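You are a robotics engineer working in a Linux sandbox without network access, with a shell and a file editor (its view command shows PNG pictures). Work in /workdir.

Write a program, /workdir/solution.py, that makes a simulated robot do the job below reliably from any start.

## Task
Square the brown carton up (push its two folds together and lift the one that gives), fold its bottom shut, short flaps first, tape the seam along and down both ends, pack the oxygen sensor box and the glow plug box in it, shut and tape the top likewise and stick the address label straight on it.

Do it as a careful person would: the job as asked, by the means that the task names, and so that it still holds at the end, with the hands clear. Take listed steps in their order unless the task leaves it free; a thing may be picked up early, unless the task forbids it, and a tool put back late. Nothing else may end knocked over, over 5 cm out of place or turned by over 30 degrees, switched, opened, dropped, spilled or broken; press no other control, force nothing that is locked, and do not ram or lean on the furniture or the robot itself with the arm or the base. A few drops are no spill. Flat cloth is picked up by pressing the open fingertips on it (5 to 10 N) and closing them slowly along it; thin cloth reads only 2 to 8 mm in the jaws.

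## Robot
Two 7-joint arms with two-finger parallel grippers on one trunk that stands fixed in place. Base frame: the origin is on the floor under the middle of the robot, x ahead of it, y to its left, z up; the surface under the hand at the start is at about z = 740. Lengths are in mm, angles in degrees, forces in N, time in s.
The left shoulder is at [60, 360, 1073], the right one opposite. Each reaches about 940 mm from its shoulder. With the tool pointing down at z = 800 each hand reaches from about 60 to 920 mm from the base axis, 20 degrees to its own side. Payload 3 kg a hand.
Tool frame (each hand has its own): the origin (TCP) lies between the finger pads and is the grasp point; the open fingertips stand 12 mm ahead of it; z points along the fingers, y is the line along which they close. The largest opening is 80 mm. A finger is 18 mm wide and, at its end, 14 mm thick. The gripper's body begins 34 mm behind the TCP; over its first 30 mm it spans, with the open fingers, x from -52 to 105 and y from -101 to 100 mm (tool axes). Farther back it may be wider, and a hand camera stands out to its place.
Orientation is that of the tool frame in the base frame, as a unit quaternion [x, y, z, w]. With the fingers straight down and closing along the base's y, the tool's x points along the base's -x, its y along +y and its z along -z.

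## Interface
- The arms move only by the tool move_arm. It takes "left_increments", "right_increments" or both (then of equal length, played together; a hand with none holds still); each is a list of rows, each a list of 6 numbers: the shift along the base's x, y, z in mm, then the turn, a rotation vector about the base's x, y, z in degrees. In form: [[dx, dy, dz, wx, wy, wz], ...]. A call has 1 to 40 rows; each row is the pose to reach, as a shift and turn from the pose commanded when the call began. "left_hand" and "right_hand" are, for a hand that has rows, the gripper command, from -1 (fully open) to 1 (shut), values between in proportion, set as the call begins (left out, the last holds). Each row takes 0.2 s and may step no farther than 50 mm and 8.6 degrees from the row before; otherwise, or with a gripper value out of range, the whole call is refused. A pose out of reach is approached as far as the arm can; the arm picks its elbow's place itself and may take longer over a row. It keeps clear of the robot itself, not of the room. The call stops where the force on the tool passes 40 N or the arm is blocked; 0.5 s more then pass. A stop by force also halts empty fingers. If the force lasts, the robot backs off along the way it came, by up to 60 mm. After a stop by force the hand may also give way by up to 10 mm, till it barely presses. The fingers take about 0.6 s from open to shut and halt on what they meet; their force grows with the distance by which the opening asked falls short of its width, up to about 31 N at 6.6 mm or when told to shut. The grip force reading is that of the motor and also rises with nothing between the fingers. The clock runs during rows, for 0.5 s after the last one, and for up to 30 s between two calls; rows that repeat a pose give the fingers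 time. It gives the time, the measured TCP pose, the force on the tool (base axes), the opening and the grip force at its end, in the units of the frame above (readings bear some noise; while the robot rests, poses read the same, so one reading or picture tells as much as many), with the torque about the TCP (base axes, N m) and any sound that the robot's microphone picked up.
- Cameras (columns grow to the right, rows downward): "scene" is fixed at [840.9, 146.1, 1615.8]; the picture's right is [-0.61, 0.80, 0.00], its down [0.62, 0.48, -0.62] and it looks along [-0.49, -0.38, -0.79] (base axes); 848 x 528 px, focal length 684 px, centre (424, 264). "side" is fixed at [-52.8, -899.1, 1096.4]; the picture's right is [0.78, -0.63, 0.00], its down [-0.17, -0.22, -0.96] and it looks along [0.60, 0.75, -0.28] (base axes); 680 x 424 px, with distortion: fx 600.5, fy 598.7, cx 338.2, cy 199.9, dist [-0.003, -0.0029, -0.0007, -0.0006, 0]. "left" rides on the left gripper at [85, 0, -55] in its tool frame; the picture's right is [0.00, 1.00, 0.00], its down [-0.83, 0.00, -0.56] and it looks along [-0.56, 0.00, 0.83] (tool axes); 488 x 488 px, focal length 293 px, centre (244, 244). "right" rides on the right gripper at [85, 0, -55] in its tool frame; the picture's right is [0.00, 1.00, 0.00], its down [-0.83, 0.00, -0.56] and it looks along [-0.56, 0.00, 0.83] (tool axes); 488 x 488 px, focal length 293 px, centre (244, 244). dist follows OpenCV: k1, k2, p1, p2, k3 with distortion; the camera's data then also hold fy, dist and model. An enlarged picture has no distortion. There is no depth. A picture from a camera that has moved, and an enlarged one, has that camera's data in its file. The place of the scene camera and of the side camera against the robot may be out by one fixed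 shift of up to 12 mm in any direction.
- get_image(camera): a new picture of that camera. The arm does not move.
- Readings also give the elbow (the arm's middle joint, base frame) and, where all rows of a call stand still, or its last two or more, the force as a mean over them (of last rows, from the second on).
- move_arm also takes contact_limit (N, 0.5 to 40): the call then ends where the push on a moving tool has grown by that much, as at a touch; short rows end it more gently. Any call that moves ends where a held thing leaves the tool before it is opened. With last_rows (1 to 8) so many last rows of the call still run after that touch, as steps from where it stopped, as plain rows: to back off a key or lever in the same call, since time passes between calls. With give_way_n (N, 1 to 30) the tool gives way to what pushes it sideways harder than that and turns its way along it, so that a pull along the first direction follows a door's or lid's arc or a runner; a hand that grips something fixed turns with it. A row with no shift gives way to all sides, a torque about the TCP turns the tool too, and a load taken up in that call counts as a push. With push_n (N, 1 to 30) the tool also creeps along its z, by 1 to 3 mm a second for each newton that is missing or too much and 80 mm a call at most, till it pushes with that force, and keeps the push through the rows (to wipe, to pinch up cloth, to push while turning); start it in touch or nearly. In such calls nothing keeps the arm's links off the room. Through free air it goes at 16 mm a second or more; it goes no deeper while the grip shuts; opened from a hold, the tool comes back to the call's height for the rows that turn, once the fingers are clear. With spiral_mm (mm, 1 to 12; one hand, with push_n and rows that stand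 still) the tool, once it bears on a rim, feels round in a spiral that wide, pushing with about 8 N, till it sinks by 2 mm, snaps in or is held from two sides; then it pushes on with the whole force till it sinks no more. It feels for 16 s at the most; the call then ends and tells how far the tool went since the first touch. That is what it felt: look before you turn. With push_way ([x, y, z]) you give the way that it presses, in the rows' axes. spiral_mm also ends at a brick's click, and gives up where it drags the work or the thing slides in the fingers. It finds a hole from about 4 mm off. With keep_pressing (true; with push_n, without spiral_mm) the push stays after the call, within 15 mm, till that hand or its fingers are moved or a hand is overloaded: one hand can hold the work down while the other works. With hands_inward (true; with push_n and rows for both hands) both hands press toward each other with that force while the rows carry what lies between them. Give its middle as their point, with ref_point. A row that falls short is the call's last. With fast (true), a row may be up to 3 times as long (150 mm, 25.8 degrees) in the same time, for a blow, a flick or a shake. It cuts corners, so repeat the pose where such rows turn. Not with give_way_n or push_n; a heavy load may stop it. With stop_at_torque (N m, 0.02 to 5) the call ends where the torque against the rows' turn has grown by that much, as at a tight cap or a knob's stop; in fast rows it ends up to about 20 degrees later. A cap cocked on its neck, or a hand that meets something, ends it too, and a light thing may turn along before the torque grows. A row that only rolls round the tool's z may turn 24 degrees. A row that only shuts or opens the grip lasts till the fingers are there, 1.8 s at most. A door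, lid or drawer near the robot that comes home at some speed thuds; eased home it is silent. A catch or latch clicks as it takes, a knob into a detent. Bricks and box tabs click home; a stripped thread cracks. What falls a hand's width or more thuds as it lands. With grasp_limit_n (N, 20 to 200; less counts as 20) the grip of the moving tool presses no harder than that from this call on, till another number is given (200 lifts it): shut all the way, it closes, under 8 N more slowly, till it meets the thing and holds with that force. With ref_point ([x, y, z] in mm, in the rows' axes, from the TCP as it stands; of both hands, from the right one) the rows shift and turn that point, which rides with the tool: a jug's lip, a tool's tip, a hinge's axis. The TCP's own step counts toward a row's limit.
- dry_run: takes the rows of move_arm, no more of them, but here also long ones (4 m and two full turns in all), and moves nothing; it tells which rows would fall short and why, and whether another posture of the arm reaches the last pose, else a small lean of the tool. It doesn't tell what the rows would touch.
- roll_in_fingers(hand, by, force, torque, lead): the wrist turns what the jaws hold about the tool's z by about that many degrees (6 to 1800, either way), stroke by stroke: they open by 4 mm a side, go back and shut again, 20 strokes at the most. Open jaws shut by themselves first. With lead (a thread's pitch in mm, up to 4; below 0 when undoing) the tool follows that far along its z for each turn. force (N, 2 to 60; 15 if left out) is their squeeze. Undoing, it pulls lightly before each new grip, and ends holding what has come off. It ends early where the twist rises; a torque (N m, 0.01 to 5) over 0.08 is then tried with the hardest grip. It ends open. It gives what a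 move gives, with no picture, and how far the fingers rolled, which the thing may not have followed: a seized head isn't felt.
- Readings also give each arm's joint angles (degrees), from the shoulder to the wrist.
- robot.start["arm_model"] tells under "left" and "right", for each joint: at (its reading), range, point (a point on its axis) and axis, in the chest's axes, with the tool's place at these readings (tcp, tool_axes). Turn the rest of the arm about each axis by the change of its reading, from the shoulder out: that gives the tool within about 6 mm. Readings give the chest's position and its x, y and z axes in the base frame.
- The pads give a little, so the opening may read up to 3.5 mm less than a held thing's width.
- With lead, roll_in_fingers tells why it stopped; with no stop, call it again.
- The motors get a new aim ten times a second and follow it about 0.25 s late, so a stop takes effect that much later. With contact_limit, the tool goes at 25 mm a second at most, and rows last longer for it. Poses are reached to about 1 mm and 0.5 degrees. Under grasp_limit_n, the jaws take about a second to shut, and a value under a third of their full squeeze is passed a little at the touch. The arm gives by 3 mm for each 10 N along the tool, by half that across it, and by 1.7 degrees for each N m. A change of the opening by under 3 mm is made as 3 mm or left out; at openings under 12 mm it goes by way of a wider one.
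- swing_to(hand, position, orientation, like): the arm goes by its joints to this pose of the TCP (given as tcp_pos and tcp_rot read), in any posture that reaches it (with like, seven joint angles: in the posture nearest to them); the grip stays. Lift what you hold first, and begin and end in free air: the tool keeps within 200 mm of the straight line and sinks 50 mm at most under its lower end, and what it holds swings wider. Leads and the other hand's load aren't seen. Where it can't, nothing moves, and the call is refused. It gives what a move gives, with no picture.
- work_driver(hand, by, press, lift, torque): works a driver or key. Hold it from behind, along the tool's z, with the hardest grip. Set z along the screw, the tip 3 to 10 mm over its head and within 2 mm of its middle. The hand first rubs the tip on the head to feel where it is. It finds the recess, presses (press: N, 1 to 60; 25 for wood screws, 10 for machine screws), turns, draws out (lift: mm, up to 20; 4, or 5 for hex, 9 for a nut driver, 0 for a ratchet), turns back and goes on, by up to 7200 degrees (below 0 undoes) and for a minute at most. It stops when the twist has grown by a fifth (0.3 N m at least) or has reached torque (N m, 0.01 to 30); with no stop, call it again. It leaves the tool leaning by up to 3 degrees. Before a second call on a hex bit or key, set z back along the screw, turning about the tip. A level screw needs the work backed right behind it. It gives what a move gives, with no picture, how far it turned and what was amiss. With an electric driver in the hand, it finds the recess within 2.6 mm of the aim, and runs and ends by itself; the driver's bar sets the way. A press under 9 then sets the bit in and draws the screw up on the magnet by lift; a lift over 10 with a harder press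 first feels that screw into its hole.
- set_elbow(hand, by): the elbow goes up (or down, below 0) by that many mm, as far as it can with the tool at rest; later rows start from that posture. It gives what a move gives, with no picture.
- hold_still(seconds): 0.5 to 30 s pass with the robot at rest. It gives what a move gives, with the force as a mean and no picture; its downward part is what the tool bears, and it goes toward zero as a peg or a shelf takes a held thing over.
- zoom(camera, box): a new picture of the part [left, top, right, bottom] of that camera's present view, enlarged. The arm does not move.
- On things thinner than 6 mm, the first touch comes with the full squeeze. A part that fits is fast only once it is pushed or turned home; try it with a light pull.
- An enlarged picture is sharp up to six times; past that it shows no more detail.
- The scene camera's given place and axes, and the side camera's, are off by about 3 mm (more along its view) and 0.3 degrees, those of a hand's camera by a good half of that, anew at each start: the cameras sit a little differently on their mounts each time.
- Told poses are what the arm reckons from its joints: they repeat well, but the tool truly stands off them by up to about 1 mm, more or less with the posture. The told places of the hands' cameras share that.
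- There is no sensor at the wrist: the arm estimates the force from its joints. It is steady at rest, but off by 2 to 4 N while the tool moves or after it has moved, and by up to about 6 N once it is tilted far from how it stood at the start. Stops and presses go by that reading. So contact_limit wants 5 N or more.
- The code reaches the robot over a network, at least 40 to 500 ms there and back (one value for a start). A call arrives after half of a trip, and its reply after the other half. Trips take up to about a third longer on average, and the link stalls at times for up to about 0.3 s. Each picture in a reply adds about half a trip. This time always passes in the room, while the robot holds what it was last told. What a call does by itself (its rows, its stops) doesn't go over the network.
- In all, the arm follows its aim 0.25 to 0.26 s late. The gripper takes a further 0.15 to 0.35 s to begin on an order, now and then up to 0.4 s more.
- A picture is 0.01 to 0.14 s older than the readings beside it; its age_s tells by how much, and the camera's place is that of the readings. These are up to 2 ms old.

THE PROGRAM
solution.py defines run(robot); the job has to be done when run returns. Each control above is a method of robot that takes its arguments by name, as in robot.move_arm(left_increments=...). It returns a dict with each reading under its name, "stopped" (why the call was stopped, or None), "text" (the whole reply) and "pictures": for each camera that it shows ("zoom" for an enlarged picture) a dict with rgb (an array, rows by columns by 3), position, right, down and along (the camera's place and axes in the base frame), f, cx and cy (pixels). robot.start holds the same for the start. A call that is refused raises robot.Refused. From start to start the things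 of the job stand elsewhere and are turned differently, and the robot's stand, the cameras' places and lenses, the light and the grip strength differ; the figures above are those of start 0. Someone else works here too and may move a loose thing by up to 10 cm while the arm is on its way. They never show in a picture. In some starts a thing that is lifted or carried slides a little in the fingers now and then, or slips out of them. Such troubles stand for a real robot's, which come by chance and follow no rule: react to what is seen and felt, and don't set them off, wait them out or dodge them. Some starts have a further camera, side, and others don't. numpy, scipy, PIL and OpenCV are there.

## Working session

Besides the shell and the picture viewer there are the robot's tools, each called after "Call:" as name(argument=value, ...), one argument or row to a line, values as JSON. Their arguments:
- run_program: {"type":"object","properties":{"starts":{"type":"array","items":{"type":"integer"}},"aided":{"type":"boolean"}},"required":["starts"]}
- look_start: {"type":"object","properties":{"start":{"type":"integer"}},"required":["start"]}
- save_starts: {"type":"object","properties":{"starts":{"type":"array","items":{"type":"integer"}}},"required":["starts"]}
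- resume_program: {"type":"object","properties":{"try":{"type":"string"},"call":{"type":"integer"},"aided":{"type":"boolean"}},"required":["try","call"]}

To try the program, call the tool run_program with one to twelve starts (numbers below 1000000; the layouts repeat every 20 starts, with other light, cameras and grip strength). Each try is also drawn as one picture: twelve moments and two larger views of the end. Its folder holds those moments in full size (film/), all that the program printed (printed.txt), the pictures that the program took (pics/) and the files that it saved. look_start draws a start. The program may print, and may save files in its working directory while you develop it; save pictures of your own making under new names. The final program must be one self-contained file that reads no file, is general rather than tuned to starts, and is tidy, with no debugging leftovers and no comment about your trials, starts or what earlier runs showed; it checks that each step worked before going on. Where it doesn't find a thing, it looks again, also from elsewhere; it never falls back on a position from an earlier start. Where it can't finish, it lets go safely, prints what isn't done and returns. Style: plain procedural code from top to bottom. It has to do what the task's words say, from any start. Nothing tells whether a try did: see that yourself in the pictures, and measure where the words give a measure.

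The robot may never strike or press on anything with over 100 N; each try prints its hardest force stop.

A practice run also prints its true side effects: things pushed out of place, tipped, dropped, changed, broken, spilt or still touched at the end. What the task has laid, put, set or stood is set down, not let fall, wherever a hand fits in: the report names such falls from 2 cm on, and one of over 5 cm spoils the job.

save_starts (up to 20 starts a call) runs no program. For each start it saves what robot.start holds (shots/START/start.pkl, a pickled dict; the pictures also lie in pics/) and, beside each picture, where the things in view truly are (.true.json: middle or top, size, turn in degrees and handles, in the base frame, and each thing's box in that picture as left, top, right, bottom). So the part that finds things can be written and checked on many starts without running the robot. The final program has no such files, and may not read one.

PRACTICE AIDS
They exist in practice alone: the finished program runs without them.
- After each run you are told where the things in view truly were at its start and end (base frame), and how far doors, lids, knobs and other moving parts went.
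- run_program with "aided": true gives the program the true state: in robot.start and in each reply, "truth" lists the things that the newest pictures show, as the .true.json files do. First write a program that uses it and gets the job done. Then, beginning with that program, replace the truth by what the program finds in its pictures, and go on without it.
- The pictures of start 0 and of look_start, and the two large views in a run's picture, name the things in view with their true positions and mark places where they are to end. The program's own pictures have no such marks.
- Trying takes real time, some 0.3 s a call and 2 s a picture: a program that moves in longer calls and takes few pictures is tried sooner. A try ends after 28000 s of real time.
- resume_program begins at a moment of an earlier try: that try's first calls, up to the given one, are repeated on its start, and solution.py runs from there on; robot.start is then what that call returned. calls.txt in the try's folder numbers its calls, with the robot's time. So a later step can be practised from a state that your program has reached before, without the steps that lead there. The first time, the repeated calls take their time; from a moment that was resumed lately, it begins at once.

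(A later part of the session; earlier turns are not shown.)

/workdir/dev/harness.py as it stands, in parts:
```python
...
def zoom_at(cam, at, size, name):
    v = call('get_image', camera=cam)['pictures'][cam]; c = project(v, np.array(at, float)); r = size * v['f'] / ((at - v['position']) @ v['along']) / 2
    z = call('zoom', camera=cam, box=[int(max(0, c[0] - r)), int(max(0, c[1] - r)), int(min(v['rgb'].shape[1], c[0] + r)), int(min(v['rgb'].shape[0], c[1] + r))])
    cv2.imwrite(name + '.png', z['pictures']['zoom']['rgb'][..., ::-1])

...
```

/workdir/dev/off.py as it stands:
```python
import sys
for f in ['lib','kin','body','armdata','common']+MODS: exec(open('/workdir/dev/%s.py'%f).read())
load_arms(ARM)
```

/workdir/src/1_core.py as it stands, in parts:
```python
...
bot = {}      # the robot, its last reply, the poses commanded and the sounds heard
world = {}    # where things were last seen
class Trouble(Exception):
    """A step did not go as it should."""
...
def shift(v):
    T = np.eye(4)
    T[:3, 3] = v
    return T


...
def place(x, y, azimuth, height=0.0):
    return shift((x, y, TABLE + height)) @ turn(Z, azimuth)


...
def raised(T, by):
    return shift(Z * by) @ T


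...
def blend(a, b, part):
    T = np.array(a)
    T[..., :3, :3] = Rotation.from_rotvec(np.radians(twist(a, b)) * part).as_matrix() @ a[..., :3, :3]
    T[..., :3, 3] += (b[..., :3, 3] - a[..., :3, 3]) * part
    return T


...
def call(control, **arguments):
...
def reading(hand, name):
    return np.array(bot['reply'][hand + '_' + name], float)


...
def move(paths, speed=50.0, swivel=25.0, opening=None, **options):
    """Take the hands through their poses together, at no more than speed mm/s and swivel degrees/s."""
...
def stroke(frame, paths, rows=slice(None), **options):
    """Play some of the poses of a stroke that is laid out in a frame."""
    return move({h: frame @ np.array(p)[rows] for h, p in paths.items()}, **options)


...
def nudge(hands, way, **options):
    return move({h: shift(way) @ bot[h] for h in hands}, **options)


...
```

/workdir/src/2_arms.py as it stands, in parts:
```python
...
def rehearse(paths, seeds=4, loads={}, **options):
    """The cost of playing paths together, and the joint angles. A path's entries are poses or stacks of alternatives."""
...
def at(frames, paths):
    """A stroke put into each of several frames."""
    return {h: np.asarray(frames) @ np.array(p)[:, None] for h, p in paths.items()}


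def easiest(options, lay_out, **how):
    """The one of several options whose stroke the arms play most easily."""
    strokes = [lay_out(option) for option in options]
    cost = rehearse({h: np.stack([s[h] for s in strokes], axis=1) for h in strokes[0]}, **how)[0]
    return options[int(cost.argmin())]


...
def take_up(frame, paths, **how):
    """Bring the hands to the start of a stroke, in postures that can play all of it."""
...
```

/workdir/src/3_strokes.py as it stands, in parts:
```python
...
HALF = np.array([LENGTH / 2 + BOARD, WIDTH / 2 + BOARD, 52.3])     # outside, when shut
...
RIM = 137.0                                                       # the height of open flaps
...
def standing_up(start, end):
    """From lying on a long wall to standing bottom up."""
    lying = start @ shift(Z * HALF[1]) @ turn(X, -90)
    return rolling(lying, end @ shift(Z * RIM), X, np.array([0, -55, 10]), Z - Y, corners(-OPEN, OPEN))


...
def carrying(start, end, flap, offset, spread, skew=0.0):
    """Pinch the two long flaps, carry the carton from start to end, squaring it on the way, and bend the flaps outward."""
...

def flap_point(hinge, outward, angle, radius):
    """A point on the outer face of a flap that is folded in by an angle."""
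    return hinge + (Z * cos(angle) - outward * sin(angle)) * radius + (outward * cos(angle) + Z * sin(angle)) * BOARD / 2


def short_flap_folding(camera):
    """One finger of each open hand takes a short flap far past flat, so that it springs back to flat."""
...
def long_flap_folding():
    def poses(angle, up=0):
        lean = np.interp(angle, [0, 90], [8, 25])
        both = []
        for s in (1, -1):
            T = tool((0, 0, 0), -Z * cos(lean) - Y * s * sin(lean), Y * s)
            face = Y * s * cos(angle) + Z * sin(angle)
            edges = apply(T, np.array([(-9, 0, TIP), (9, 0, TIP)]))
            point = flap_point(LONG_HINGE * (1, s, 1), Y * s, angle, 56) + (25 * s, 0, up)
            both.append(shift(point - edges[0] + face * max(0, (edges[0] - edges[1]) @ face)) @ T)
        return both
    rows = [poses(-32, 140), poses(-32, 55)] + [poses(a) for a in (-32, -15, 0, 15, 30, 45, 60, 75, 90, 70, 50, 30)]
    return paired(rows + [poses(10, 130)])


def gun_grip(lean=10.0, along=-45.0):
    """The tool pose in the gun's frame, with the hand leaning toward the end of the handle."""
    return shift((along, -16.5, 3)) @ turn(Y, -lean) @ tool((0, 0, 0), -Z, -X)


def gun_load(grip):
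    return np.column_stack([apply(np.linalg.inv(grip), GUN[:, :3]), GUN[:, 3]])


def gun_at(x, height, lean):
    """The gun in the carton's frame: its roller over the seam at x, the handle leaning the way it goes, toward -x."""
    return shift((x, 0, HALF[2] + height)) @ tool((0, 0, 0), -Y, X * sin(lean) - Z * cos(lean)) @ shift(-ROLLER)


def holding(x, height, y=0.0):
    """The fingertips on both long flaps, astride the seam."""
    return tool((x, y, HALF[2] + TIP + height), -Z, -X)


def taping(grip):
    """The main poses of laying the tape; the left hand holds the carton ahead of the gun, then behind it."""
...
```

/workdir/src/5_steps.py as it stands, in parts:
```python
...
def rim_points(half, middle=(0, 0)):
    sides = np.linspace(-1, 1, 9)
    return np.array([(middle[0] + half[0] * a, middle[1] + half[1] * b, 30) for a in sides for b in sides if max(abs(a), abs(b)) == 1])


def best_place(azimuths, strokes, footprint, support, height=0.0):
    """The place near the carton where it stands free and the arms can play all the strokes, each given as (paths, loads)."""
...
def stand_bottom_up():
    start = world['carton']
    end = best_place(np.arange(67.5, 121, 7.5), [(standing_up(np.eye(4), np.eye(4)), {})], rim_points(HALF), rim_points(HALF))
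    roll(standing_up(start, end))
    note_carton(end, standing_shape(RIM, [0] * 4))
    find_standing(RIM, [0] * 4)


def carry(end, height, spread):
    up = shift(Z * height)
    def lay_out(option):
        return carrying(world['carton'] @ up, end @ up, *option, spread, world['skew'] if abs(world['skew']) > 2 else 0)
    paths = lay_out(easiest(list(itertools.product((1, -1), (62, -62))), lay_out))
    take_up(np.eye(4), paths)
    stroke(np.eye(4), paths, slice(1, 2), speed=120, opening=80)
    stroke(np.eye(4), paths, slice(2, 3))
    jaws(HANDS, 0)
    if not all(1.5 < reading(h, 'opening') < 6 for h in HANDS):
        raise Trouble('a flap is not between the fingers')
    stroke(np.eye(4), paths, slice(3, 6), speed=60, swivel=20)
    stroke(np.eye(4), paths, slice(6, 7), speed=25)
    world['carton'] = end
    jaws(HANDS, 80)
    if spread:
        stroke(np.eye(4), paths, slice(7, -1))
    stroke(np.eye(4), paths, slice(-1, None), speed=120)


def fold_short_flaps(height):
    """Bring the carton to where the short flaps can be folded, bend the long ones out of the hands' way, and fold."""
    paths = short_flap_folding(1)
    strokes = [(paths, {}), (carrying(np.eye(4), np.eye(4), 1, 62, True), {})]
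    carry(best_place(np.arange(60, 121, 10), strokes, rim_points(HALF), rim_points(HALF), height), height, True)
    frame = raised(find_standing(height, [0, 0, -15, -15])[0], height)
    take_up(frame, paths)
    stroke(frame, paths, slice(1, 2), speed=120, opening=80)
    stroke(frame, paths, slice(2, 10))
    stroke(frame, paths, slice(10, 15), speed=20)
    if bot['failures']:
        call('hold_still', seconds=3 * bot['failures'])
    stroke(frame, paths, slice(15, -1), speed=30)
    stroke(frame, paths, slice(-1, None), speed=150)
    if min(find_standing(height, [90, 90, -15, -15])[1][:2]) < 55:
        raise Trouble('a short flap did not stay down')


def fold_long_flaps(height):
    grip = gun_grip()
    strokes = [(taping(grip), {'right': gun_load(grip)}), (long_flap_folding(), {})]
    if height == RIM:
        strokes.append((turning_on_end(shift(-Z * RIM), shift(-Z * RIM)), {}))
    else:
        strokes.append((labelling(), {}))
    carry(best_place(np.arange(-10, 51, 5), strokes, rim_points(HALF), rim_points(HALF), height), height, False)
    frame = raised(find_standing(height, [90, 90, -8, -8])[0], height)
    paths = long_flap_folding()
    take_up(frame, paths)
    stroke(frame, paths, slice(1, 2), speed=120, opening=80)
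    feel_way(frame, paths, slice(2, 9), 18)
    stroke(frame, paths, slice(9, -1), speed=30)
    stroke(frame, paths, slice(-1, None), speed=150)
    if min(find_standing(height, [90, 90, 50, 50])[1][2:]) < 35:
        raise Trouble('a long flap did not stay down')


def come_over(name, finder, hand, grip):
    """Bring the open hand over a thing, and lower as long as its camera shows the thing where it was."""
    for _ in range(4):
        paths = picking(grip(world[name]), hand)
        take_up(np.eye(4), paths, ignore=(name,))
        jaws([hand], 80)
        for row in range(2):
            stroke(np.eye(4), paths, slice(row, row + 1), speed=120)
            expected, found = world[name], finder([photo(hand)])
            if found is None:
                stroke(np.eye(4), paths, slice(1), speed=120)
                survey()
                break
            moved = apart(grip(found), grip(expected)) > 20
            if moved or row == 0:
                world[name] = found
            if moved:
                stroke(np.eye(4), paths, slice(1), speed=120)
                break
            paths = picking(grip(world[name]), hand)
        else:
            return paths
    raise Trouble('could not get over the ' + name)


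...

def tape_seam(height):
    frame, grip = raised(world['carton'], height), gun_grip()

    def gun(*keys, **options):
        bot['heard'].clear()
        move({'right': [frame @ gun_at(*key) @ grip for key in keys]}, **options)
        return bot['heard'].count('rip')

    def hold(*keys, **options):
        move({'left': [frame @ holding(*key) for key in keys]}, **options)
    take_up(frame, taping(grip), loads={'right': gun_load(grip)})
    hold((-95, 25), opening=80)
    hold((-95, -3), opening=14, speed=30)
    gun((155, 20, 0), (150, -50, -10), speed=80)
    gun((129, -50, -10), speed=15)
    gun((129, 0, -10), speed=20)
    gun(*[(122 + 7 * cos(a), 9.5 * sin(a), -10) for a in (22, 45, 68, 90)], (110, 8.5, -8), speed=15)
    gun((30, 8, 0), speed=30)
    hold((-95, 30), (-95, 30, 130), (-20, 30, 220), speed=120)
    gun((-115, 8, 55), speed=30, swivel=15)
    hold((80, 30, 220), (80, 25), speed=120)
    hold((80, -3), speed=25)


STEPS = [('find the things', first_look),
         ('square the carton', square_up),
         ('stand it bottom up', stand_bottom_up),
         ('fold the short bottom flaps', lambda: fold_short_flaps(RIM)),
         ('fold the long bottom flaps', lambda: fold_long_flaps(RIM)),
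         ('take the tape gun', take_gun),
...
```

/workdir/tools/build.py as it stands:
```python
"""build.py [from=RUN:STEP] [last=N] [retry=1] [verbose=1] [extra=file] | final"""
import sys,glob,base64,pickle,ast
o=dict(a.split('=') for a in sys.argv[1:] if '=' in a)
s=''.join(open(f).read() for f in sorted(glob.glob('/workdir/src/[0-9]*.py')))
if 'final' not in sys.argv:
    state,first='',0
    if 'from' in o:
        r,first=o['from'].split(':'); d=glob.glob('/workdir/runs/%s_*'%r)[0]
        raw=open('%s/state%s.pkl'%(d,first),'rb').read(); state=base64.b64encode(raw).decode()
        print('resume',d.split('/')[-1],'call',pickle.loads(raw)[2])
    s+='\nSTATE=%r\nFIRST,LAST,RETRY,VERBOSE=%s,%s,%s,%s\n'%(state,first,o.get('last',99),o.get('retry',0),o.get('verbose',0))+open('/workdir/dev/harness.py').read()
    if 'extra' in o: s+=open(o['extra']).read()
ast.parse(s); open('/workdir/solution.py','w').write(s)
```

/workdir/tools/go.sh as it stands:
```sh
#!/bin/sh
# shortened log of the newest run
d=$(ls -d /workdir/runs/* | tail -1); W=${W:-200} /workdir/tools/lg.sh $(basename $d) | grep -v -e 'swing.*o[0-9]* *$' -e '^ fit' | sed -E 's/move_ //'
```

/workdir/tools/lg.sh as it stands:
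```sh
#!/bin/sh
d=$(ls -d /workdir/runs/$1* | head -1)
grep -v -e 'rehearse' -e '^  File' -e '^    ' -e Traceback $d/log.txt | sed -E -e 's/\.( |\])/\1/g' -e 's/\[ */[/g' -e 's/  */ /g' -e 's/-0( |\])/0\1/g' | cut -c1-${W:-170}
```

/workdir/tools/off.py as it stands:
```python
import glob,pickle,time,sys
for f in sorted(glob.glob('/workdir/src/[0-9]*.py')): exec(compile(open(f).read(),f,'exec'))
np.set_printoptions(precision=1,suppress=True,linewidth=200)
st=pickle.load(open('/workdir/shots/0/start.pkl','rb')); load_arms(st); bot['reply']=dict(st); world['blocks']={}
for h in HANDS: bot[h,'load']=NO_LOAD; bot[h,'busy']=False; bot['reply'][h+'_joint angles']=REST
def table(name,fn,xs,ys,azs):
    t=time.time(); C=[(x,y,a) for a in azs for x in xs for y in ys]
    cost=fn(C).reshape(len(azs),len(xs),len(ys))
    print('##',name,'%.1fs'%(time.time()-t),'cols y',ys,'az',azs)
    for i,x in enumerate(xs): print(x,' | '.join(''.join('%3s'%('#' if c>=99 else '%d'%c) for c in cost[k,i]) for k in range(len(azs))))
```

```bash
cd /workdir && cat > out/o20.py <<'E'
exec(open('/workdir/tools/off.py').read())
xs,ys=(380,440,500,560,620,680),(-330,-260,-190,-120)
for off in (62,85):
    table('carry %d'%(off),lambda C:rehearse(at([place(*c,RIM) for c in C],carrying(np.eye(4),np.eye(4),1,off,False)))[0],xs,ys,(0,20,45,60,80,100,120))
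for cam in (1,-1):
  for H in (RIM,HALF[2]):
    table('short cam%d H%d'%(cam,H),lambda C:rehearse(at([place(*c,H) for c in C],short_flap_folding(cam)))[0],xs,ys,(20,30,40,50,60,70,90))
table('long',lambda C:rehearse(at([place(*c,RIM) for c in C],long_flap_folding()))[0],xs,ys,(0,20,30,40,50,60,70))
E
python3 out/o20.py
```

```text
## carry 62 0.6s cols y (-330, -260, -190, -120) az (0, 20, 45, 60, 80, 100, 120)
380   7  8  5  1 |   1  2  1  0 |   0  0  0  0 |   2  0  0  0 |  59 15  1  0 |   # 92 51 17 |  91  #  # 95
440   0  0  0  0 |   0  0  0  0 |   0  0  0  0 |   3  0  0  0 |  65 22  3  0 |   # 98 68 31 |  87  #  #  #
500   #  0  0  0 |   0  0  0  0 |   0  0  0  0 |   3  0  0  0 |  68 28  4  0 |   #  # 79 38 |  86  #  #  #
560   #  #  0  0 |   #  0  0  0 |   0  0  0  0 |   3  0  0  0 |  61 25  4  0 |   #  # 68 27 |   #  #  #  #
620   #  #  #  0 |   #  #  0  0 |   #  0  0  0 |   #  0  0  0 |   # 10  2  0 |   # 85 49 16 |   #  #  # 95
680   #  #  #  # |   #  #  #  0 |   #  #  0  0 |   #  #  0  0 |   # 90  1  0 |   #  # 38 17 |   #  #  #  #
## carry 85 0.4s cols y (-330, -260, -190, -120) az (0, 20, 45, 60, 80, 100, 120)
380   #  # 10  3 |   3  5  4  1 |   0  0  0  0 |   0  0  0  0 |   3  0  0  0 |  63 15  1  0 |   #  # 53 17
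440   1  1  0  0 |   0  0  0  0 |   0  0  0  0 |   0  0  0  0 |   4  0  0  0 |  72 20  5  0 |   #  # 77 28
500   #  0  0  0 |   0  0  0  0 |   0  0  0  0 |   0  0  0  0 |   4  0  0  0 |  77 25  8  0 |   #  # 89 29
560   #  #  0  0 |   #  0  0  0 |   0  0  0  0 |   0  0  0  0 |   3  0  0  0 |  58 18  4  0 |   #  # 69 19
620   #  #  #  0 |   #  #  0  0 |   #  0  0  0 |   #  0  0  0 |   #  0  0  0 |   # 10  1  0 |   #  # 44 15
680   #  #  #  # |   #  #  #  # |   #  #  0  0 |   #  #  0  0 |   #  0  0  0 |   #  5  0  0 |   #  # 52  #
## short cam1 H137 0.7s cols y (-330, -260, -190, -120) az (20, 30, 40, 50, 60, 70, 90)
380   #  #  #  # |   #  #  #  # |   #  #  #  # |   #  #  #  # |  10  #  #  # |   3  7  9  6 |   0  0  0  0
440   #  #  #  9 |   #  #  #  9 |   #  #  #  6 |   #  6  6  3 |  75  1  2  1 |   0  0  0  0 |   0  0  0  0
500   #  #  #  # |   #  #  #  0 |   #  # 25  0 |   #  #  0  0 |   #  0  0  0 |   #  0  0  0 |   0  0  0  0
560   #  #  #  # |   #  #  #  # |   #  #  #  # |   #  #  #  0 |   #  #  0  0 |   #  #  0  0 |   #  0  0  0
620   #  #  #  # |   #  #  #  # |   #  #  #  # |   #  #  #  # |   #  #  #  # |   #  #  #  0 |   #  #  0  0
680   #  #  #  # |   #  #  #  # |   #  #  #  # |   #  #  #  # |   #  #  #  # |   #  #  #  # |   #  #  #  0
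## short cam1 H52 0.6s cols y (-330, -260, -190, -120) az (20, 30, 40, 50, 60, 70, 90)
380   #  #  #  # |   #  #  #  # |   #  #  #  # |   #  #  #  # |  10  #  #  # |   3  8  # 36 |   0  0  0  0
440   #  #  # 92 |   #  #  #  # |   #  #  #  # |  57 39  # 10 |   0  3  5  3 |   0  0  0  0 |   0  0  0  0
500   #  #  #  5 |   #  # 64  4 |   #  #  4  2 |   #  0  0  0 |   #  0  0  0 |   0  0  0  0 |   0  0  0  0
560   #  #  #  # |   #  #  #  # |   #  #  #  0 |   #  #  0  0 |   #  #  0  0 |   #  0  0  0 |   0  0  0  0
620   #  #  #  # |   #  #  #  # |   #  #  #  # |   #  #  # 92 |   #  #  #  0 |   #  #  0  0 |   #  0  0  0
680   #  #  #  # |   #  #  #  # |   #  #  #  # |   #  #  #  # |   #  #  #  # |   #  #  # 63 |   #  #  0  0
## short cam-1 H137 0.8s cols y (-330, -260, -190, -120) az (20, 30, 40, 50, 60, 70, 90)
380   #  #  #  # |   #  #  #  # |   #  #  #  # |   #  #  #  # |   #  #  #  # |   #  #  #  # |   7 62  # 10
440   #  #  #  # |   #  #  # 43 |   #  #  #  # |   #  #  #  # |   #  #  # 10 |   5 10 10  6 |   0  0  0  0
500   #  #  #  # |   #  #  8  8 |   #  9  6  1 |  24  5  4  1 |   1  2  1  0 |   0  0  0  0 |   0  0  0  0
560   #  #  #  # |   #  #  # 19 |   #  #  0  0 |   #  0  0  0 |   #  0  0  0 |  53  0  0  0 |   0  0  0  0
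620   #  #  #  # |   #  #  #  # |   #  #  # 64 |   #  # 77  0 |   #  #  0  0 |   #  0  0  0 |   #  0  0  0
680   #  #  #  # |   #  #  #  # |   #  #  #  # |   #  #  #  # |   #  #  #  0 |   #  # 60  0 |   #  #  0  0
## short cam-1 H52 0.6s cols y (-330, -260, -190, -120) az (20, 30, 40, 50, 60, 70, 90)
380   #  #  #  # |   #  #  #  # |   #  #  #  # |   #  #  #  # |   #  #  #  # |   #  #  #  # |  10  #  # 45
440   #  #  #  # |   #  #  #  # |   #  #  #  # |   #  #  #  # |   #  #  #  # |   5 14  # 31 |   2  0  0  0
500   #  #  #  # |   #  #  # 13 |   #  #  #  7 |   6 15 10  5 |   1  3  4  2 |   0  0  0  0 |   1  0  0  0
560   #  #  #  # |   #  #  5 10 |   #  1  1  0 |   #  0  0  0 |   0  0  0  0 |   0  0  0  0 |   0  0  0  0
620   #  #  #  # |   #  #  #  # |   #  #  #  1 |   #  #  0  0 |   #  0  0  0 |   #  0  0  0 |   0  0  0  0
680   #  #  #  # |   #  #  #  # |   #  #  #  # |   #  #  #  0 |   #  #  0  0 |   #  #  0  0 |   #  0  0  0
## long 0.7s cols y (-330, -260, -190, -120) az (0, 20, 30, 40, 50, 60, 70)
380   3  6  6  2 |   0  0  0  0 |   0  0  0  0 |   0  0  0  0 |   0  0  0  0 |   2  0  0  0 |  25  1  0  0
440   0  0  0  0 |   0  0  0  0 |   0  0  0  0 |   0  0  0  0 |   0  0  0  0 |   6  0  0  0 |  33  6  0  0
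500   0  0  0  0 |   0  0  0  0 |   0  0  0  0 |   0  0  0  0 |   0  0  0  0 |  12  0  0  0 |  45 17  1  0
560  65  0  0  0 |   0  0  0  0 |   0  0  0  0 |   0  0  0  0 |   0  0  0  0 |  15  1  0  0 |  54 23  2  0
620   # 28  0  0 |   #  0  0  0 |   #  0  0  0 |   0  0  0  0 |   0  0  0  0 |  17  0  0  0 |   # 29  5  0
680   #  # 76  0 |   #  #  0  0 |   #  0  0  0 |   #  0  0  0 |   #  0  0  0 |   #  0  0  0 |   #  #  #  #
```

```bash
cd /workdir && python3 - <<'E'
p='src/5_steps.py'; s=open(p).read()
s=s.replace("easiest(list(itertools.product((1, -1), (62, -62))), lay_out)","easiest(list(itertools.product((1, -1), (85, 62, 100, -85))), lay_out)")
s=s.replace("(carrying(np.eye(4), np.eye(4), 1, 62, True), {})]\n    carry(best_place(np.arange(60, 121, 10)","(pinching(0, True), {})]\n    carry(best_place(np.arange(40, 76, 5)")
s=s.replace("[(standing_up(np.eye(4), np.eye(4)), {})], rim_points(HALF), rim_points(HALF))","[(standing_up(np.eye(4), np.eye(4)), {}), (pinching(RIM), {})],\n                     rim_points(HALF), rim_points(HALF))")
s=s.replace("(long_flap_folding(), {})]","(long_flap_folding(), {}), (pinching(0), {})]")
open(p,'w').write(s)
p='src/3_strokes.py'; s=open(p).read()
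s=s.replace('''def flap_point(''','''def pinching(height, spread=False):
    return carrying(shift(Z * height), shift(Z * height), 1, 80, spread)


def flap_point(''')
open(p,'w').write(s)
E
python3 tools/build.py from=060:3 verbose=1
```

```text
resume 060_start5 call 77
```

Call:
resume_program(
  try="060_start5",
  call=77,
  aided=true,
)

```text
start 5: the program ran to its end; ended at 395 s after 82 calls; force stops 0; side effects: order carton back bottom is still touched; order carton front bottom is still touched; order gun is still touched; picture: runs/064_start5/film.png
truly, at the start (base frame, mm): brown carton middle [447.0, -182.0, 742.0], turned -97.0 degrees; oxygen sensor box middle [285.0, 34.0, 760.0], turned 179.0 degrees; brown carton inside top [402.0, -176.0, 828.0], turned -97.0 degrees; glow plug box middle [319.0, 108.0, 757.0], turned -166.0 degrees; address label middle [485.0, 40.0, 815.0], turned -90.0 degrees; label feeder middle [511.0, 40.0, 777.0], turned -90.0 degrees; brown carton back top flap middle [519.0, -362.0, 752.0], turned to 0.0 degrees (shut 90.0, open 0.0); brown carton back wall middle [425.0, -350.0, 752.0], turned to 178.0 degrees (shut 90.0, open 0.0); brown carton right top flap middle [510.0, -396.0, 745.0], turned to -0.0 degrees (shut 90.0, open 0.0); brown carton right wall middle [421.0, -385.0, 745.0], turned to 2.0 degrees (shut 90.0, open 0.0); brown carton back bottom flap middle [332.0, -338.0, 752.0], turned to 0.0 degrees (shut 90.0, open 0.0); leaflet middle [769.0, -300.0, 873.0], turned -90.0 degrees; brown carton front top flap middle [540.0, -193.0, 742.0], turned to 0.0 degrees (shut 90.0, open 0.0); brown carton right bottom flap middle [332.0, -374.0, 745.0], turned to -0.0 degrees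 (shut 90.0, open 0.0); brown carton left top flap middle [540.0, -158.0, 749.0], turned to 0.0 degrees (shut 90.0, open 0.0); brown carton left wall middle [451.0, -147.0, 749.0], turned to 2.0 degrees (shut 90.0, open 0.0)
truly, at the end (base frame, mm): brown carton middle [492.0, -146.0, 876.0], turned -160.0 degrees; oxygen sensor box middle [285.0, 34.0, 760.0], turned 179.0 degrees; brown carton inside top [522.0, -228.0, 921.0], turned -160.0 degrees; glow plug box middle [319.0, 108.0, 757.0], turned -166.0 degrees; address label middle [485.0, 40.0, 815.0], turned -90.0 degrees; brown carton left bottom flap middle [592.0, -200.0, 922.0], turned to 91.9 degrees (shut 90.0, open 0.0); red tape gun middle [327.0, -306.0, 1064.0], turned 21.0 degrees; brown carton left wall middle [633.0, -187.0, 876.0], turned to 87.8 degrees (shut 90.0, open 0.0); brown carton front bottom flap middle [507.0, -187.0, 927.0], turned to 90.3 degrees (shut 90.0, open 0.0); brown carton back bottom flap middle [531.0, -271.0, 927.0], turned to 90.3 degrees (shut 90.0, open 0.0); brown carton back wall middle [546.0, -311.0, 876.0], turned to 92.2 degrees (shut 90.0, open 0.0); brown carton left top flap middle [633.0, -187.0, 787.0], turned to 0.0 degrees (shut 90.0, open 0.0); brown carton right bottom flap middle [445.0, -257.0, 923.0], turned to 90.9 degrees (shut 90.0, open 0.0); brown carton front top flap middle [492.0, -147.0, 783.0], turned to 1.4 degrees (shut 90.0, open 0.0); brown carton back top flap middle [545.0, -311.0, 783.0], turned to 0.9 degrees (shut 90.0, open 0.0); brown carton right wall middle [404.0, -271.0, 876.0], turned to 87.8 degrees (shut 90.0, open 0.0)
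truly, parts that move: brown carton back top flap turns from 90 (shut) to 0 (open) degrees: 0 at the start, -0.1 to 1.7 on the way, 0.9 at the end; brown carton back wall turns from 90 (shut) to 0 (open) degrees: 178 at the start, 89.9 to 178 on the way, 92.2 at the end; brown carton right top flap turns from 90 (shut) to 0 (open) degrees: -0 at the start, -0 to -0 on the way, -0 at the end; brown carton right wall turns from 90 (shut) to 0 (open) degrees: 2 at the start, 2 to 90.1 on the way, 87.8 at the end; brown carton back bottom flap turns from 90 (shut) to 0 (open) degrees: 0 at the start, -18.6 to 90.3 on the way, 90.3 at the end; brown carton front top flap turns from 90 (shut) to 0 (open) degrees: 0 at the start, 0 to 2.3 on the way, 1.4 at the end; brown carton right bottom flap turns from 90 (shut) to 0 (open) degrees: -0 at the start, -0 to 172 on the way, 90.9 at the end; brown carton left top flap turns from 90 (shut) to 0 (open) degrees: 0 at the start, 0 to 0 on the way, 0 at the end
DONE to 6 call 159
```

```bash
cd /workdir && tools/go.sh | tail -n +10 | cut -c1-150
```

```text
 #85 L[510 -73 1000] F[-2 0 2] o3 R[491 -337 1000] F[0 0 2] o3 | [443 -141 877] -135.0 t90 lw=89
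 #86 L[510 -73 1000] F[-2 0 2] o80 R[491 -337 1000] F[0 1 1] o80 | [442 -141 876] -135.0 t90 lw=89
 #87 L[407 -113 998] F[-2 0 1] o80 R[594 -298 1000] F[1 0 -1] o80 gap32 | [435 -132 876] -135.0 t90 bbf=-19 fbf=-11 lw=89
 #88 L[407 -112 1120] F[-1 0 0] o80 R[593 -298 1120] F[2 0 -1] o80 gap29 
 #91 L[569 -46 1304] F[-2 -2 -1] o80 R[612 -378 1358] F[1 0 1] o80 
 carton [493.5 -195.4 45.2] [0.4 1.6 -9.2 -16.9 0.2] true front [435.0, -132.0, 876.0] yaw -135.0 tilt 90 mid [496 -194.5 876 ] bbf=-19 fbf=-11 lw=89
 #96 L[654 -82 1135] F[-2 -1 1] o80 R[382 -355 1135] F[2 0 -1] o80 
 #97 L[654 -82 1039] F[0 -1 1] o80 R[381 -355 1040] F[0 -2 0] o80 
 #98 L[598 -137 938] F[-1 3 4] o79 R[437 -299 938] F[0 -2 4] o79 gap26 | [435 -133 876] -136.0 t90 bbf=-19 fbf=-11 lbf=89 lw=90 rbf=89
 #99 L[625 -109 896] F[-8 -6 2] o80 R[407 -329 898] F[5 3 0] o80 | [433 -135 877] -135.0 t90 bbf=-19 fbf=-11 lbf=172 lw=90 rbf=172
 #100 L[603 -132 976] F[0 -3 -1] o80 R[430 -305 976] F[0 0 0] o80 | [433 -135 876] -135.0 t90 bbf=-19 fbf=-11 lbf=92 lw=90 rbf=91
 #101 L[603 -132 1135] F[-2 -1 0] o80 R[430 -305 1137] F[1 1 -2] o80 gap40 
 #104 L[647 62 1304] F[-1 -2 0] o80 R[340 -331 1358] F[1 0 0] o80 
 carton [493.8 -194.7 44.7] [85.8 81.3 -9.9 -17.1 -0.1] true front [433.0, -135.0, 876.0] yaw -135.0 tilt 90 mid [494.5 -196.5 876 ] bbf=-19 fbf=-11 l
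STEP 4 fold the long bottom flaps call 106 t 255.7
 place [520 -230 20] 13s
 #109 L[477 -89 1120] F[-1 -2 0] o80 R[511 -300 1121] F[1 -1 0] o80 
 #110 L[476 -89 1045] F[0 0 0] o80 R[510 -301 1046] F[0 1 2] o80 
 #111 L[477 -89 1000] F[0 -1 1] o80 R[510 -300 1001] F[0 0 2] o80 
 #112 L[477 -88 1000] F[-1 0 1] o3 R[511 -300 1001] F[0 -1 2] o3 | [435 -132 876] -135.0 t90 lbf=92 lw=88 rbf=91
 #113 L[548 -127 1009] F[-1 0 1] o3 R[491 -333 1010] F[0 0 -1] o3 | [492 -148 886] -160.0 t90 lbf=92 lw=89 rbf=91
 #114 L[548 -127 1000] F[-1 0 4] o3 R[491 -333 1001] F[0 0 0] o3 | [492 -148 877] -160.0 t90 lbf=92 lw=88 rbf=91
 #115 L[548 -127 1000] F[-1 -1 3] o80 R[491 -333 1001] F[1 -1 0] o80 | [492 -146 876] -160.0 t90 bbf=-8 fbf=-7 lbf=92 lw=88 rbf=91
 #116 L[548 -126 1119] F[0 -1 -1] o80 R[491 -333 1121] F[1 0 -1] o80 
 #119 L[648 62 1304] F[-1 -2 0] o80 R[340 -331 1358] F[0 0 2] o80 
 carton [519.6 -228.8 20.6] [79 77.8 -7.1 -6.1 2.6] true front [492.0, -146.0, 876.0] yaw -160.0 tilt 90 mid [519.5 -228.5 876 ] bbf=-8 fbf=-7 lbf=92 
 #124 L[498 -99 1124] F[-2 -3 2] o80 R[542 -358 1124] F[0 -1 -2] o80 
 #125 L[498 -100 1040] F[-1 -2 1] o80 R[542 -357 1040] F[1 0 1] o80 
 #126 L[525 -170 968] F[-2 4 5] o80 R[515 -287 968] F[4 -4 5] o80 | [494 -148 876] -160.0 t90 bbf=58 btf=2 fbf=56 lbf=92 lw=88 rbf=91
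 #127 L[518 -153 986] F[0 -3 0] o80 R[521 -305 986] F[0 0 0] o80 | [494 -148 876] -160.0 t90 bbf=40 btf=2 fbf=38 lbf=92 lw=88 rbf=91
 #128 L[512 -136 1123] F[-2 -2 0] o80 R[528 -321 1123] F[2 -2 1] o80 
 #131 L[467 69 1305] F[-2 -1 -1] o80 R[362 -361 1358] F[2 1 -2] o80 
 carton [521.3 -230.4 21.4] [111.4 72.6 40.6 40.6 3.8] true front [494.0, -148.0, 876.0] yaw -160.0 tilt 90 mid [520.5 -230.5 876 ] bbf=40 btf=2 fbf=3
STEP 5 take the tape gun call 133 t 322.8
 #135 L[467 69 1305] F[-1 -1 0] o80 R[344 -658 982] F[0 0 1] o80 
 #136 L[467 69 1305] F[-1 -1 0] o80 R[344 -658 982] F[0 0 1] o80 
 #137 L[467 69 1305] F[-1 -1 0] o80 R[344 -658 982] F[0 0 1] o80 
 gun [387.6 -633.7 10.5] [384.0, -636.0, 769.0] 10.0
 #139 L[467 69 1305] F[-2 -1 0] o80 R[346 -658 843] F[1 0 0] o80 
 gun [385.9 -634.2 10.6] [384.0, -636.0, 769.0] 10.0
 #141 L[467 69 1305] F[-1 -2 0] o80 R[346 -657 772] F[1 0 2] o80 
 #142 L[467 69 1305] F[-1 -2 0] o80 R[346 -657 772] F[-1 0 1] o22 
 #143 L[467 69 1305] F[-1 -2 0] o80 R[346 -657 772] F[-1 1 0] o22 
 #144 L[468 68 1304] F[0 -3 -2] o80 R[346 -658 982] F[1 0 -5] o22 [-0.3 0.3 -0.1] 
STEP 6 tape the bottom call 144 t 344.1
 #145 swing L[432 -266 1051] F[-2 1 1] o80 R[346 -658 982] F[0 0 -5] o22 [-0.1 0.2 -0.1] 
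 #146 swing L[433 -265 1051] F[-1 -1 0] o80 R[666 -177 1218] F[0 -4 -8] o22 [0.3 0.1 -0.2] 
 #147 L[433 -265 1052] F[-1 -1 0] o80 R[666 -177 1218] F[1 -2 -6] o22 [0.1 0.1 0 ] 
 #148 L[433 -265 971] F[0 -1 7] o80 R[666 -177 1218] F[1 -2 -6] o22 [0.1 0.1 0 ] | [494 -148 876] -160.0 t90 bbf=56 fbf=59 lbf=92 lw=88 rbf=91
 #149 L[434 -266 943] F[-2 -3 8] o15 R[666 -177 1218] F[0 -2 -6] o22 [0 0.1 0 ] | [492 -146 876] -160.0 t90 bbf=89 fbf=89 ftf=2 lbf=92 lw=88 rbf=91
 #150 L[434 -266 942] F[-2 -4 7] o15 R[723 -154 1057] F[0 -3 -6] o22 [0.3 0 0 ] gap17 | [492 -146 876] -160.0 t90 bbf=89 fbf=90 ftf=2 lbf=92 lw=88 rbf
 #151 L[433 -266 942] F[-3 -3 7] o15 R[705 -162 1058] F[3 -2 -6] o22 [0.6 -0.5 -0.3] gap39 | [492 -146 876] -160.0 t90 bbf=90 fbf=90 ftf=2 lbf=92 lw=8
 #152 L[433 -265 942] F[-2 -3 7] o15 R[704 -162 1108] F[2 -3 -5] o22 [0.4 0 0 ] | [491 -145 876] -160.0 t90 bbf=90 fbf=90 ftf=2 lbf=92 lw=88 rbf=91
 #153 L[433 -265 941] F[-2 -4 5] o14 R[681 -171 1118] F[2 -4 -3] o22 ['heard: rip'] [0.4 0.2 0 ] 
 #154 L[433 -265 941] F[-2 -3 6] o14 R[582 -210 1125] F[4 -2 -2] o22 ['heard: rip, rip'] [0.3 0.1 0.3] gap22 
 #155 L[423 -32 972] F[-1 -3 2] o14 R[582 -210 1125] F[2 -4 -2] o22 [0 0 0.2] 
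 #156 L[423 -32 971] F[-1 -1 1] o14 R[362 -296 1085] F[0 -3 -2] o24 ['heard: rip, rip, rip, rip'] [0.3 -0.2 0 ] | [492 -146 876] -160.0 t90 bbf=90 fbf
 #157 L[423 -32 971] F[0 -1 1] o14 R[291 -324 1072] F[1 -4 -4] o22 ['heard: rip'] [0.2 0 0 ] 
 #158 L[596 -201 966] F[-2 1 2] o14 R[291 -324 1072] F[2 -4 -6] o22 [0.3 0 0.1] 
 #159 L[596 -201 941] F[-2 -3 4] o14 R[291 -324 1072] F[2 -4 -7] o22 [0.3 0 0 ] | [492 -146 876] -160.0 t90 bbf=90 fbf=90 lbf=92 lw=88 rbf=91
DONE to 6 call 159
```

```bash
cd /workdir
python3 - <<'E'
p='src/3_strokes.py'; s=open(p).read()
s=s.replace("(-32, -15, 0, 15, 30, 45, 60, 75, 90, 70, 50, 30)]","(-32, -15, 0, 15, 30, 45, 60, 75, 95, 70, 50, 30)]")
open(p,'w').write(s)
p='src/5_steps.py'; s=open(p).read()
s=s.replace("    stroke(frame, paths, slice(9, -1), speed=30)\n","    stroke(frame, paths, slice(9, 11), speed=20)\n    call('hold_still', seconds=6)\n    stroke(frame, paths, slice(11, -1), speed=30)\n")
s=s.replace('''            if moved or row == 0:
                world[name] = found
''','''            world[name] = blend(expected, found, 0.5) if row and not moved else found
''')
a=s.index('def tape_seam'); b=s.index('STEPS = ')
s=s[:a]+'''def bear_on(way, force, most):
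    """Step the right hand along a way until it presses with a force; gives how far it went."""
    nudge(['right'], way * 3, speed=15)
    free, gone, push = reading('right', 'force'), 3, 0
    while push < force:
        step = 2 if push < force - 2 else 1
        gone += step
        if gone > most:
            raise Trouble('the roller does not meet the carton')
        nudge(['right'], way * step)
        push = (free - reading('right', 'force')) @ way
    return gone


def tape_seam(height):
    frame, grip = raised(world['carton'], height), gun_grip()
    along = frame[:3, 0]

    def gun(*keys, **options):
        bot['heard'].clear()
        move({'right': [frame @ gun_at(*key) @ grip for key in keys]}, **options)
        return bot['heard'].count('rip')

    def hold(*keys, **options):
        move({'left': [frame @ holding(*key) for key in keys]}, **options)
    take_up(frame, taping(grip), loads={'right': gun_load(grip)})
    hold((-95, 25), opening=80)
    hold((-95, -4.5), opening=14, speed=30)
    gun((155, 20, 0), (150, -55, -10), (145, -55, -10), speed=80)
    x = 145 - bear_on(-along, 5.5, 28)
    gun((x, -4, -10), speed=20)
    gun((x + 4, 6, -10), (x + 2, 16, -10), (116, 21, -5), speed=20)
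    z = 21 - bear_on(-Z, 8, 22)
    gun((30, z, 0), speed=30)
    hold((-95, 30), (-95, 30, 130), (-20, 30, 220), speed=120)
    gun((-118, z, 10), speed=30)
    hold((80, 30, 220), (80, 25), speed=120)
    hold((80, -4.5), speed=25)
    gun((-118, z + 7, 10), (-122, 18, 62), (-138, 14, 62), (-144, -8, 62), speed=50)
    x = bear_on(along, 7, 26) - 144
    gun((x, -55, 62), speed=20)
    world['x'] = x


'''+s[b:]
open(p,'w').write(s)
E
cat > dev/x1.py <<'E'
STEPS.append(('pic', lambda: [zoom_at(c, raised(world['carton'], RIM + 30)[:3, 3], 380, 'z' + c) for c in ('scene', 'side') if c in robot_cams]))
robot_cams = ('scene',)
E
python3 tools/build.py from=064:6 verbose=0 extra=dev/x1.py; ls runs/064*/pics | head
```

```text
resume 064_start5 call 144
103_right.json
103_right.png
121_left.json
121_left.png
122_right.json
122_right.png
137_left.json
137_left.png
138_right.json
138_right.png
```

Call:
resume_program(
  try="064_start5",
  call=144,
  aided=true,
)

```text
start 5: the program ran to its end; ended at 425 s after 52 calls; force stops 0; side effects: order carton back bottom is still touched; order carton front bottom is still touched; order gun is still touched; picture: runs/065_start5/film.png
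truly, at the start (base frame, mm): brown carton middle [447.0, -182.0, 742.0], turned -97.0 degrees; oxygen sensor box middle [285.0, 34.0, 760.0], turned 179.0 degrees; brown carton inside top [402.0, -176.0, 828.0], turned -97.0 degrees; glow plug box middle [319.0, 108.0, 757.0], turned -166.0 degrees; address label middle [485.0, 40.0, 815.0], turned -90.0 degrees; label feeder middle [511.0, 40.0, 777.0], turned -90.0 degrees; brown carton back top flap middle [519.0, -362.0, 752.0], turned to 0.0 degrees (shut 90.0, open 0.0); brown carton back wall middle [425.0, -350.0, 752.0], turned to 178.0 degrees (shut 90.0, open 0.0); brown carton right top flap middle [510.0, -396.0, 745.0], turned to -0.0 degrees (shut 90.0, open 0.0); brown carton right wall middle [421.0, -385.0, 745.0], turned to 2.0 degrees (shut 90.0, open 0.0); brown carton back bottom flap middle [332.0, -338.0, 752.0], turned to 0.0 degrees (shut 90.0, open 0.0); leaflet middle [769.0, -300.0, 873.0], turned -90.0 degrees; brown carton front top flap middle [540.0, -193.0, 742.0], turned to 0.0 degrees (shut 90.0, open 0.0); brown carton right bottom flap middle [332.0, -374.0, 745.0], turned to -0.0 degrees (shut 90.0, open 0.0); brown carton left top flap middle [540.0, -158.0, 749.0], turned to 0.0 degrees (shut 90.0, open 0.0); brown carton left wall middle [451.0, -147.0, 749.0], turned to 2.0 degrees (shut 90.0, open 0.0)
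truly, at the end (base frame, mm): brown carton middle [491.0, -148.0, 876.0], turned -159.0 degrees; oxygen sensor box middle [285.0, 34.0, 760.0], turned 179.0 degrees; brown carton inside top [522.0, -229.0, 921.0], turned -159.0 degrees; glow plug box middle [319.0, 108.0, 757.0], turned -166.0 degrees; address label middle [485.0, 40.0, 815.0], turned -90.0 degrees; brown carton left bottom flap middle [592.0, -202.0, 922.0], turned to 91.9 degrees (shut 90.0, open 0.0); red tape gun middle [318.0, -325.0, 1018.0], turned 2.0 degrees; brown carton left wall middle [633.0, -188.0, 876.0], turned to 87.7 degrees (shut 90.0, open 0.0); brown carton front bottom flap middle [506.0, -189.0, 927.0], turned to 90.3 degrees (shut 90.0, open 0.0); brown carton back bottom flap middle [531.0, -273.0, 927.0], turned to 90.3 degrees (shut 90.0, open 0.0); brown carton back wall middle [546.0, -313.0, 876.0], turned to 92.3 degrees (shut 90.0, open 0.0); brown carton left top flap middle [633.0, -188.0, 787.0], turned to 0.0 degrees (shut 90.0, open 0.0); brown carton right bottom flap middle [445.0, -260.0, 923.0], turned to 90.7 degrees (shut 90.0, open 0.0); brown carton front top flap middle [491.0, -148.0, 783.0], turned to 0.2 degrees (shut 90.0, open 0.0); brown carton back top flap middle [545.0, -311.0, 783.0], turned to 2.5 degrees (shut 90.0, open 0.0); brown carton right wall middle [404.0, -273.0, 876.0], turned to 87.7 degrees (shut 90.0, open 0.0)
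truly, parts that move: brown carton back top flap turns from 90 (shut) to 0 (open) degrees: 0 at the start, 0 to 2.5 on the way, 2.5 at the end; brown carton back wall turns from 90 (shut) to 0 (open) degrees: 178 at the start, 89.9 to 178 on the way, 92.3 at the end; brown carton right top flap turns from 90 (shut) to 0 (open) degrees: -0 at the start, -0 to -0 on the way, -0 at the end; brown carton right wall turns from 90 (shut) to 0 (open) degrees: 2 at the start, 2 to 90.1 on the way, 87.7 at the end; brown carton back bottom flap turns from 90 (shut) to 0 (open) degrees: 0 at the start, -18.6 to 90.3 on the way, 90.3 at the end; brown carton front top flap turns from 90 (shut) to 0 (open) degrees: 0 at the start, 0 to 1.9 on the way, 0.2 at the end; brown carton right bottom flap turns from 90 (shut) to 0 (open) degrees: -0 at the start, -0 to 172 on the way, 90.7 at the end; brown carton left top flap turns from 90 (shut) to 0 (open) degrees: 0 at the start, 0 to 0 on the way, 0 at the end
FAILED 6 tape the bottom Trouble('the roller does not meet the carton')
```

```bash
cd /workdir && tools/go.sh | sed -E 's/L\[[^]]*\] F\[[^ ]* [^ ]* ([^]]*)\] o[0-9]*/Lz\1/' | cut -c1-150
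```

```text
STEP 6 tape the bottom call 144 t 344.1
 #145 swing Lz1 R[346 -658 982] F[-1 0 -5] o22 [-0.2 0.2 0 ] 
 #146 swing Lz1 R[667 -176 1218] F[1 -4 -8] o22 [0.3 0.1 0 ] 
 #147 Lz1 R[666 -178 1218] F[1 -2 -6] o22 [0.1 0.1 0.1] 
 #148 Lz8 R[666 -177 1218] F[1 -2 -6] o22 [0.1 0.1 0.1] 
 #149 Lz10 R[666 -177 1218] F[1 -2 -6] o22 [0.1 0.1 0.1] 
 #150 Lz9 R[718 -157 1052] F[0 -2 -6] o22 [0.3 0 0.2] gap22 
 #151 Lz9 R[716 -157 1052] F[0 -4 -6] o22 [0.4 0 0.1] gap25 
 #152 Lz9 R[713 -158 1052] F[1 -3 -6] o22 [0.3 0 0.1] gap27 
 #153 Lz9 R[712 -159 1052] F[1 -4 -7] o22 [0.3 0 -0.1] gap29 
 #154 Lz9 R[710 -159 1052] F[1 -4 -5] o22 [0.2 0 0 ] gap31 
 #155 Lz9 R[708 -161 1053] F[2 -2 -6] o22 [0.3 -0.2 0 ] gap33 
 #156 Lz9 R[707 -162 1052] F[3 -1 -8] o22 [0.6 -0.3 -0.1] gap35 
 #157 Lz9 R[705 -162 1053] F[5 -2 -7] o22 [0.6 -0.4 0 ] gap36 
 #158 Lz9 R[704 -162 1052] F[4 0 -7] o22 [0.6 -0.5 -0.1] gap37 
 #159 Lz9 R[703 -162 1053] F[4 -1 -6] o22 [0.6 -0.5 -0.1] gap38 
 #160 Lz9 R[702 -163 1053] F[4 0 -6] o22 [0.6 -0.5 -0.2] gap40 
 #161 Lz9 R[702 -163 1053] F[4 -2 -6] o22 [0.7 -0.5 -0.2] 
 #162 Lz9 R[701 -164 1053] F[4 -2 -7] o22 [0.7 -0.5 -0.3] 
 #163 Lz9 R[700 -164 1053] F[4 -2 -5] o22 [0.6 -0.6 -0.2] 
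 #164 Lz9 R[700 -165 1053] F[4 -2 -6] o22 [0.6 -0.6 -0.2] 
 #165 Lz9 R[698 -165 1053] F[5 -1 -6] o23 [0.6 -0.6 0 ] 
 #166 Lz9 R[697 -165 1053] F[4 -3 -6] o23 [0.6 -0.7 -0.2] 
 #167 Lz9 R[696 -166 1053] F[4 0 -6] o23 [0.6 -0.7 0 ] 
 #168 Lz9 R[695 -166 1053] F[4 0 -6] o23 [0.6 -0.7 0 ] 
 #169 Lz9 R[694 -167 1053] F[6 0 -6] o23 [0.5 -0.6 0.2] 
 #170 Lz9 R[694 -167 1104] F[6 -2 -9] o23 ['heard: rip'] [0.6 -0.5 0 ] 
 #171 Lz8 R[676 -173 1133] F[2 -3 -8] o22 [0.4 0.2 0.1] 
 #172 Lz9 R[676 -173 1130] F[1 -4 -6] o22 [0.2 0.1 0 ] 
 #173 Lz9 R[676 -173 1128] F[0 -3 -6] o22 [0.2 0 0 ] 
 #174 Lz10 R[676 -174 1126] F[0 -2 -7] o22 [0.2 0.1 0 ] 
 #175 Lz9 R[677 -173 1124] F[0 -3 -7] o22 [0.2 0.1 0 ] 
 #176 Lz9 R[676 -173 1123] F[1 -3 -5] o22 [0.2 0 0.1] 
 #177 Lz9 R[676 -173 1122] F[2 -3 1] o22 ['heard: rip'] [0.2 0.2 0.1] 
 #178 Lz9 R[676 -173 1122] F[2 -3 4] o22 [0.1 0.3 0.2] 
 #179 Lz8 R[582 -210 1126] F[3 -2 5] o22 ['heard: rip, rip'] [0.2 0.1 0.1] gap22 
 #180 Lz0 R[582 -210 1126] F[3 -3 4] o22 [0.3 0.4 0.1] 
 #181 Lz0 R[414 -276 1129] F[1 -2 7] o22 ['heard: rip, rip, rip, rip'] [0.3 0 0 ] 
 #182 Lz-2 R[414 -278 1126] F[2 -5 -5] o22 [0 -0.1 -0.2] gap-16 
 #183 Lz8 R[413 -276 1126] F[1 -3 -7] o22 [0.3 0.1 0 ] gap-4 
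 #184 Lz8 R[250 -341 1040] F[5 -3 -1] o29 ['the right upper arm leant on something, up to 19 N', 'heard: snap'] [0.2 0.8 0.1] 
 #185 Lz7 R[252 -340 1038] F[3 -5 -4] o29 ['the right upper arm leant on something, up to 6 N'] [0.2 0.4 0.2] 
 #186 Lz8 R[254 -339 1039] F[1 -3 -6] o28 [0.1 0.2 0.1] 
 #187 Lz8 R[255 -338 1039] F[1 -2 -5] o28 [0 0.1 0.1] 
 #188 Lz8 R[258 -338 1039] F[0 -2 -6] o28 [0.1 0.1 0.1] 
 #189 Lz8 R[260 -337 1038] F[1 -4 -7] o28 [0.2 0.2 0.1] 
 #190 Lz8 R[262 -336 1039] F[-1 -5 -7] o28 [0.2 0.1 -0.1] 
 #191 Lz8 R[264 -335 1039] F[0 -4 -7] o28 [0.2 0.1 0 ] 
 #192 Lz8 R[265 -335 1039] F[0 -4 -6] o28 [0.2 0.1 0.1] 
 #193 Lz8 R[267 -334 1039] F[-1 -4 -8] o28 [0.4 0.1 -0.1] 
 #194 Lz8 R[269 -333 1038] F[0 -4 -8] o28 [0.2 0.2 0 ] 
 #195 Lz8 R[271 -333 1039] F[0 -3 -7] o28 [0.2 0.2 0 ] 
 #196 Lz8 R[273 -332 1039] F[0 -3 -5] o28 [0 0.2 0 ] 
FAILED 6 tape the bottom Trouble('the roller does not meet the carton')
<run_path>.Trouble: the roller does not meet the carton
```

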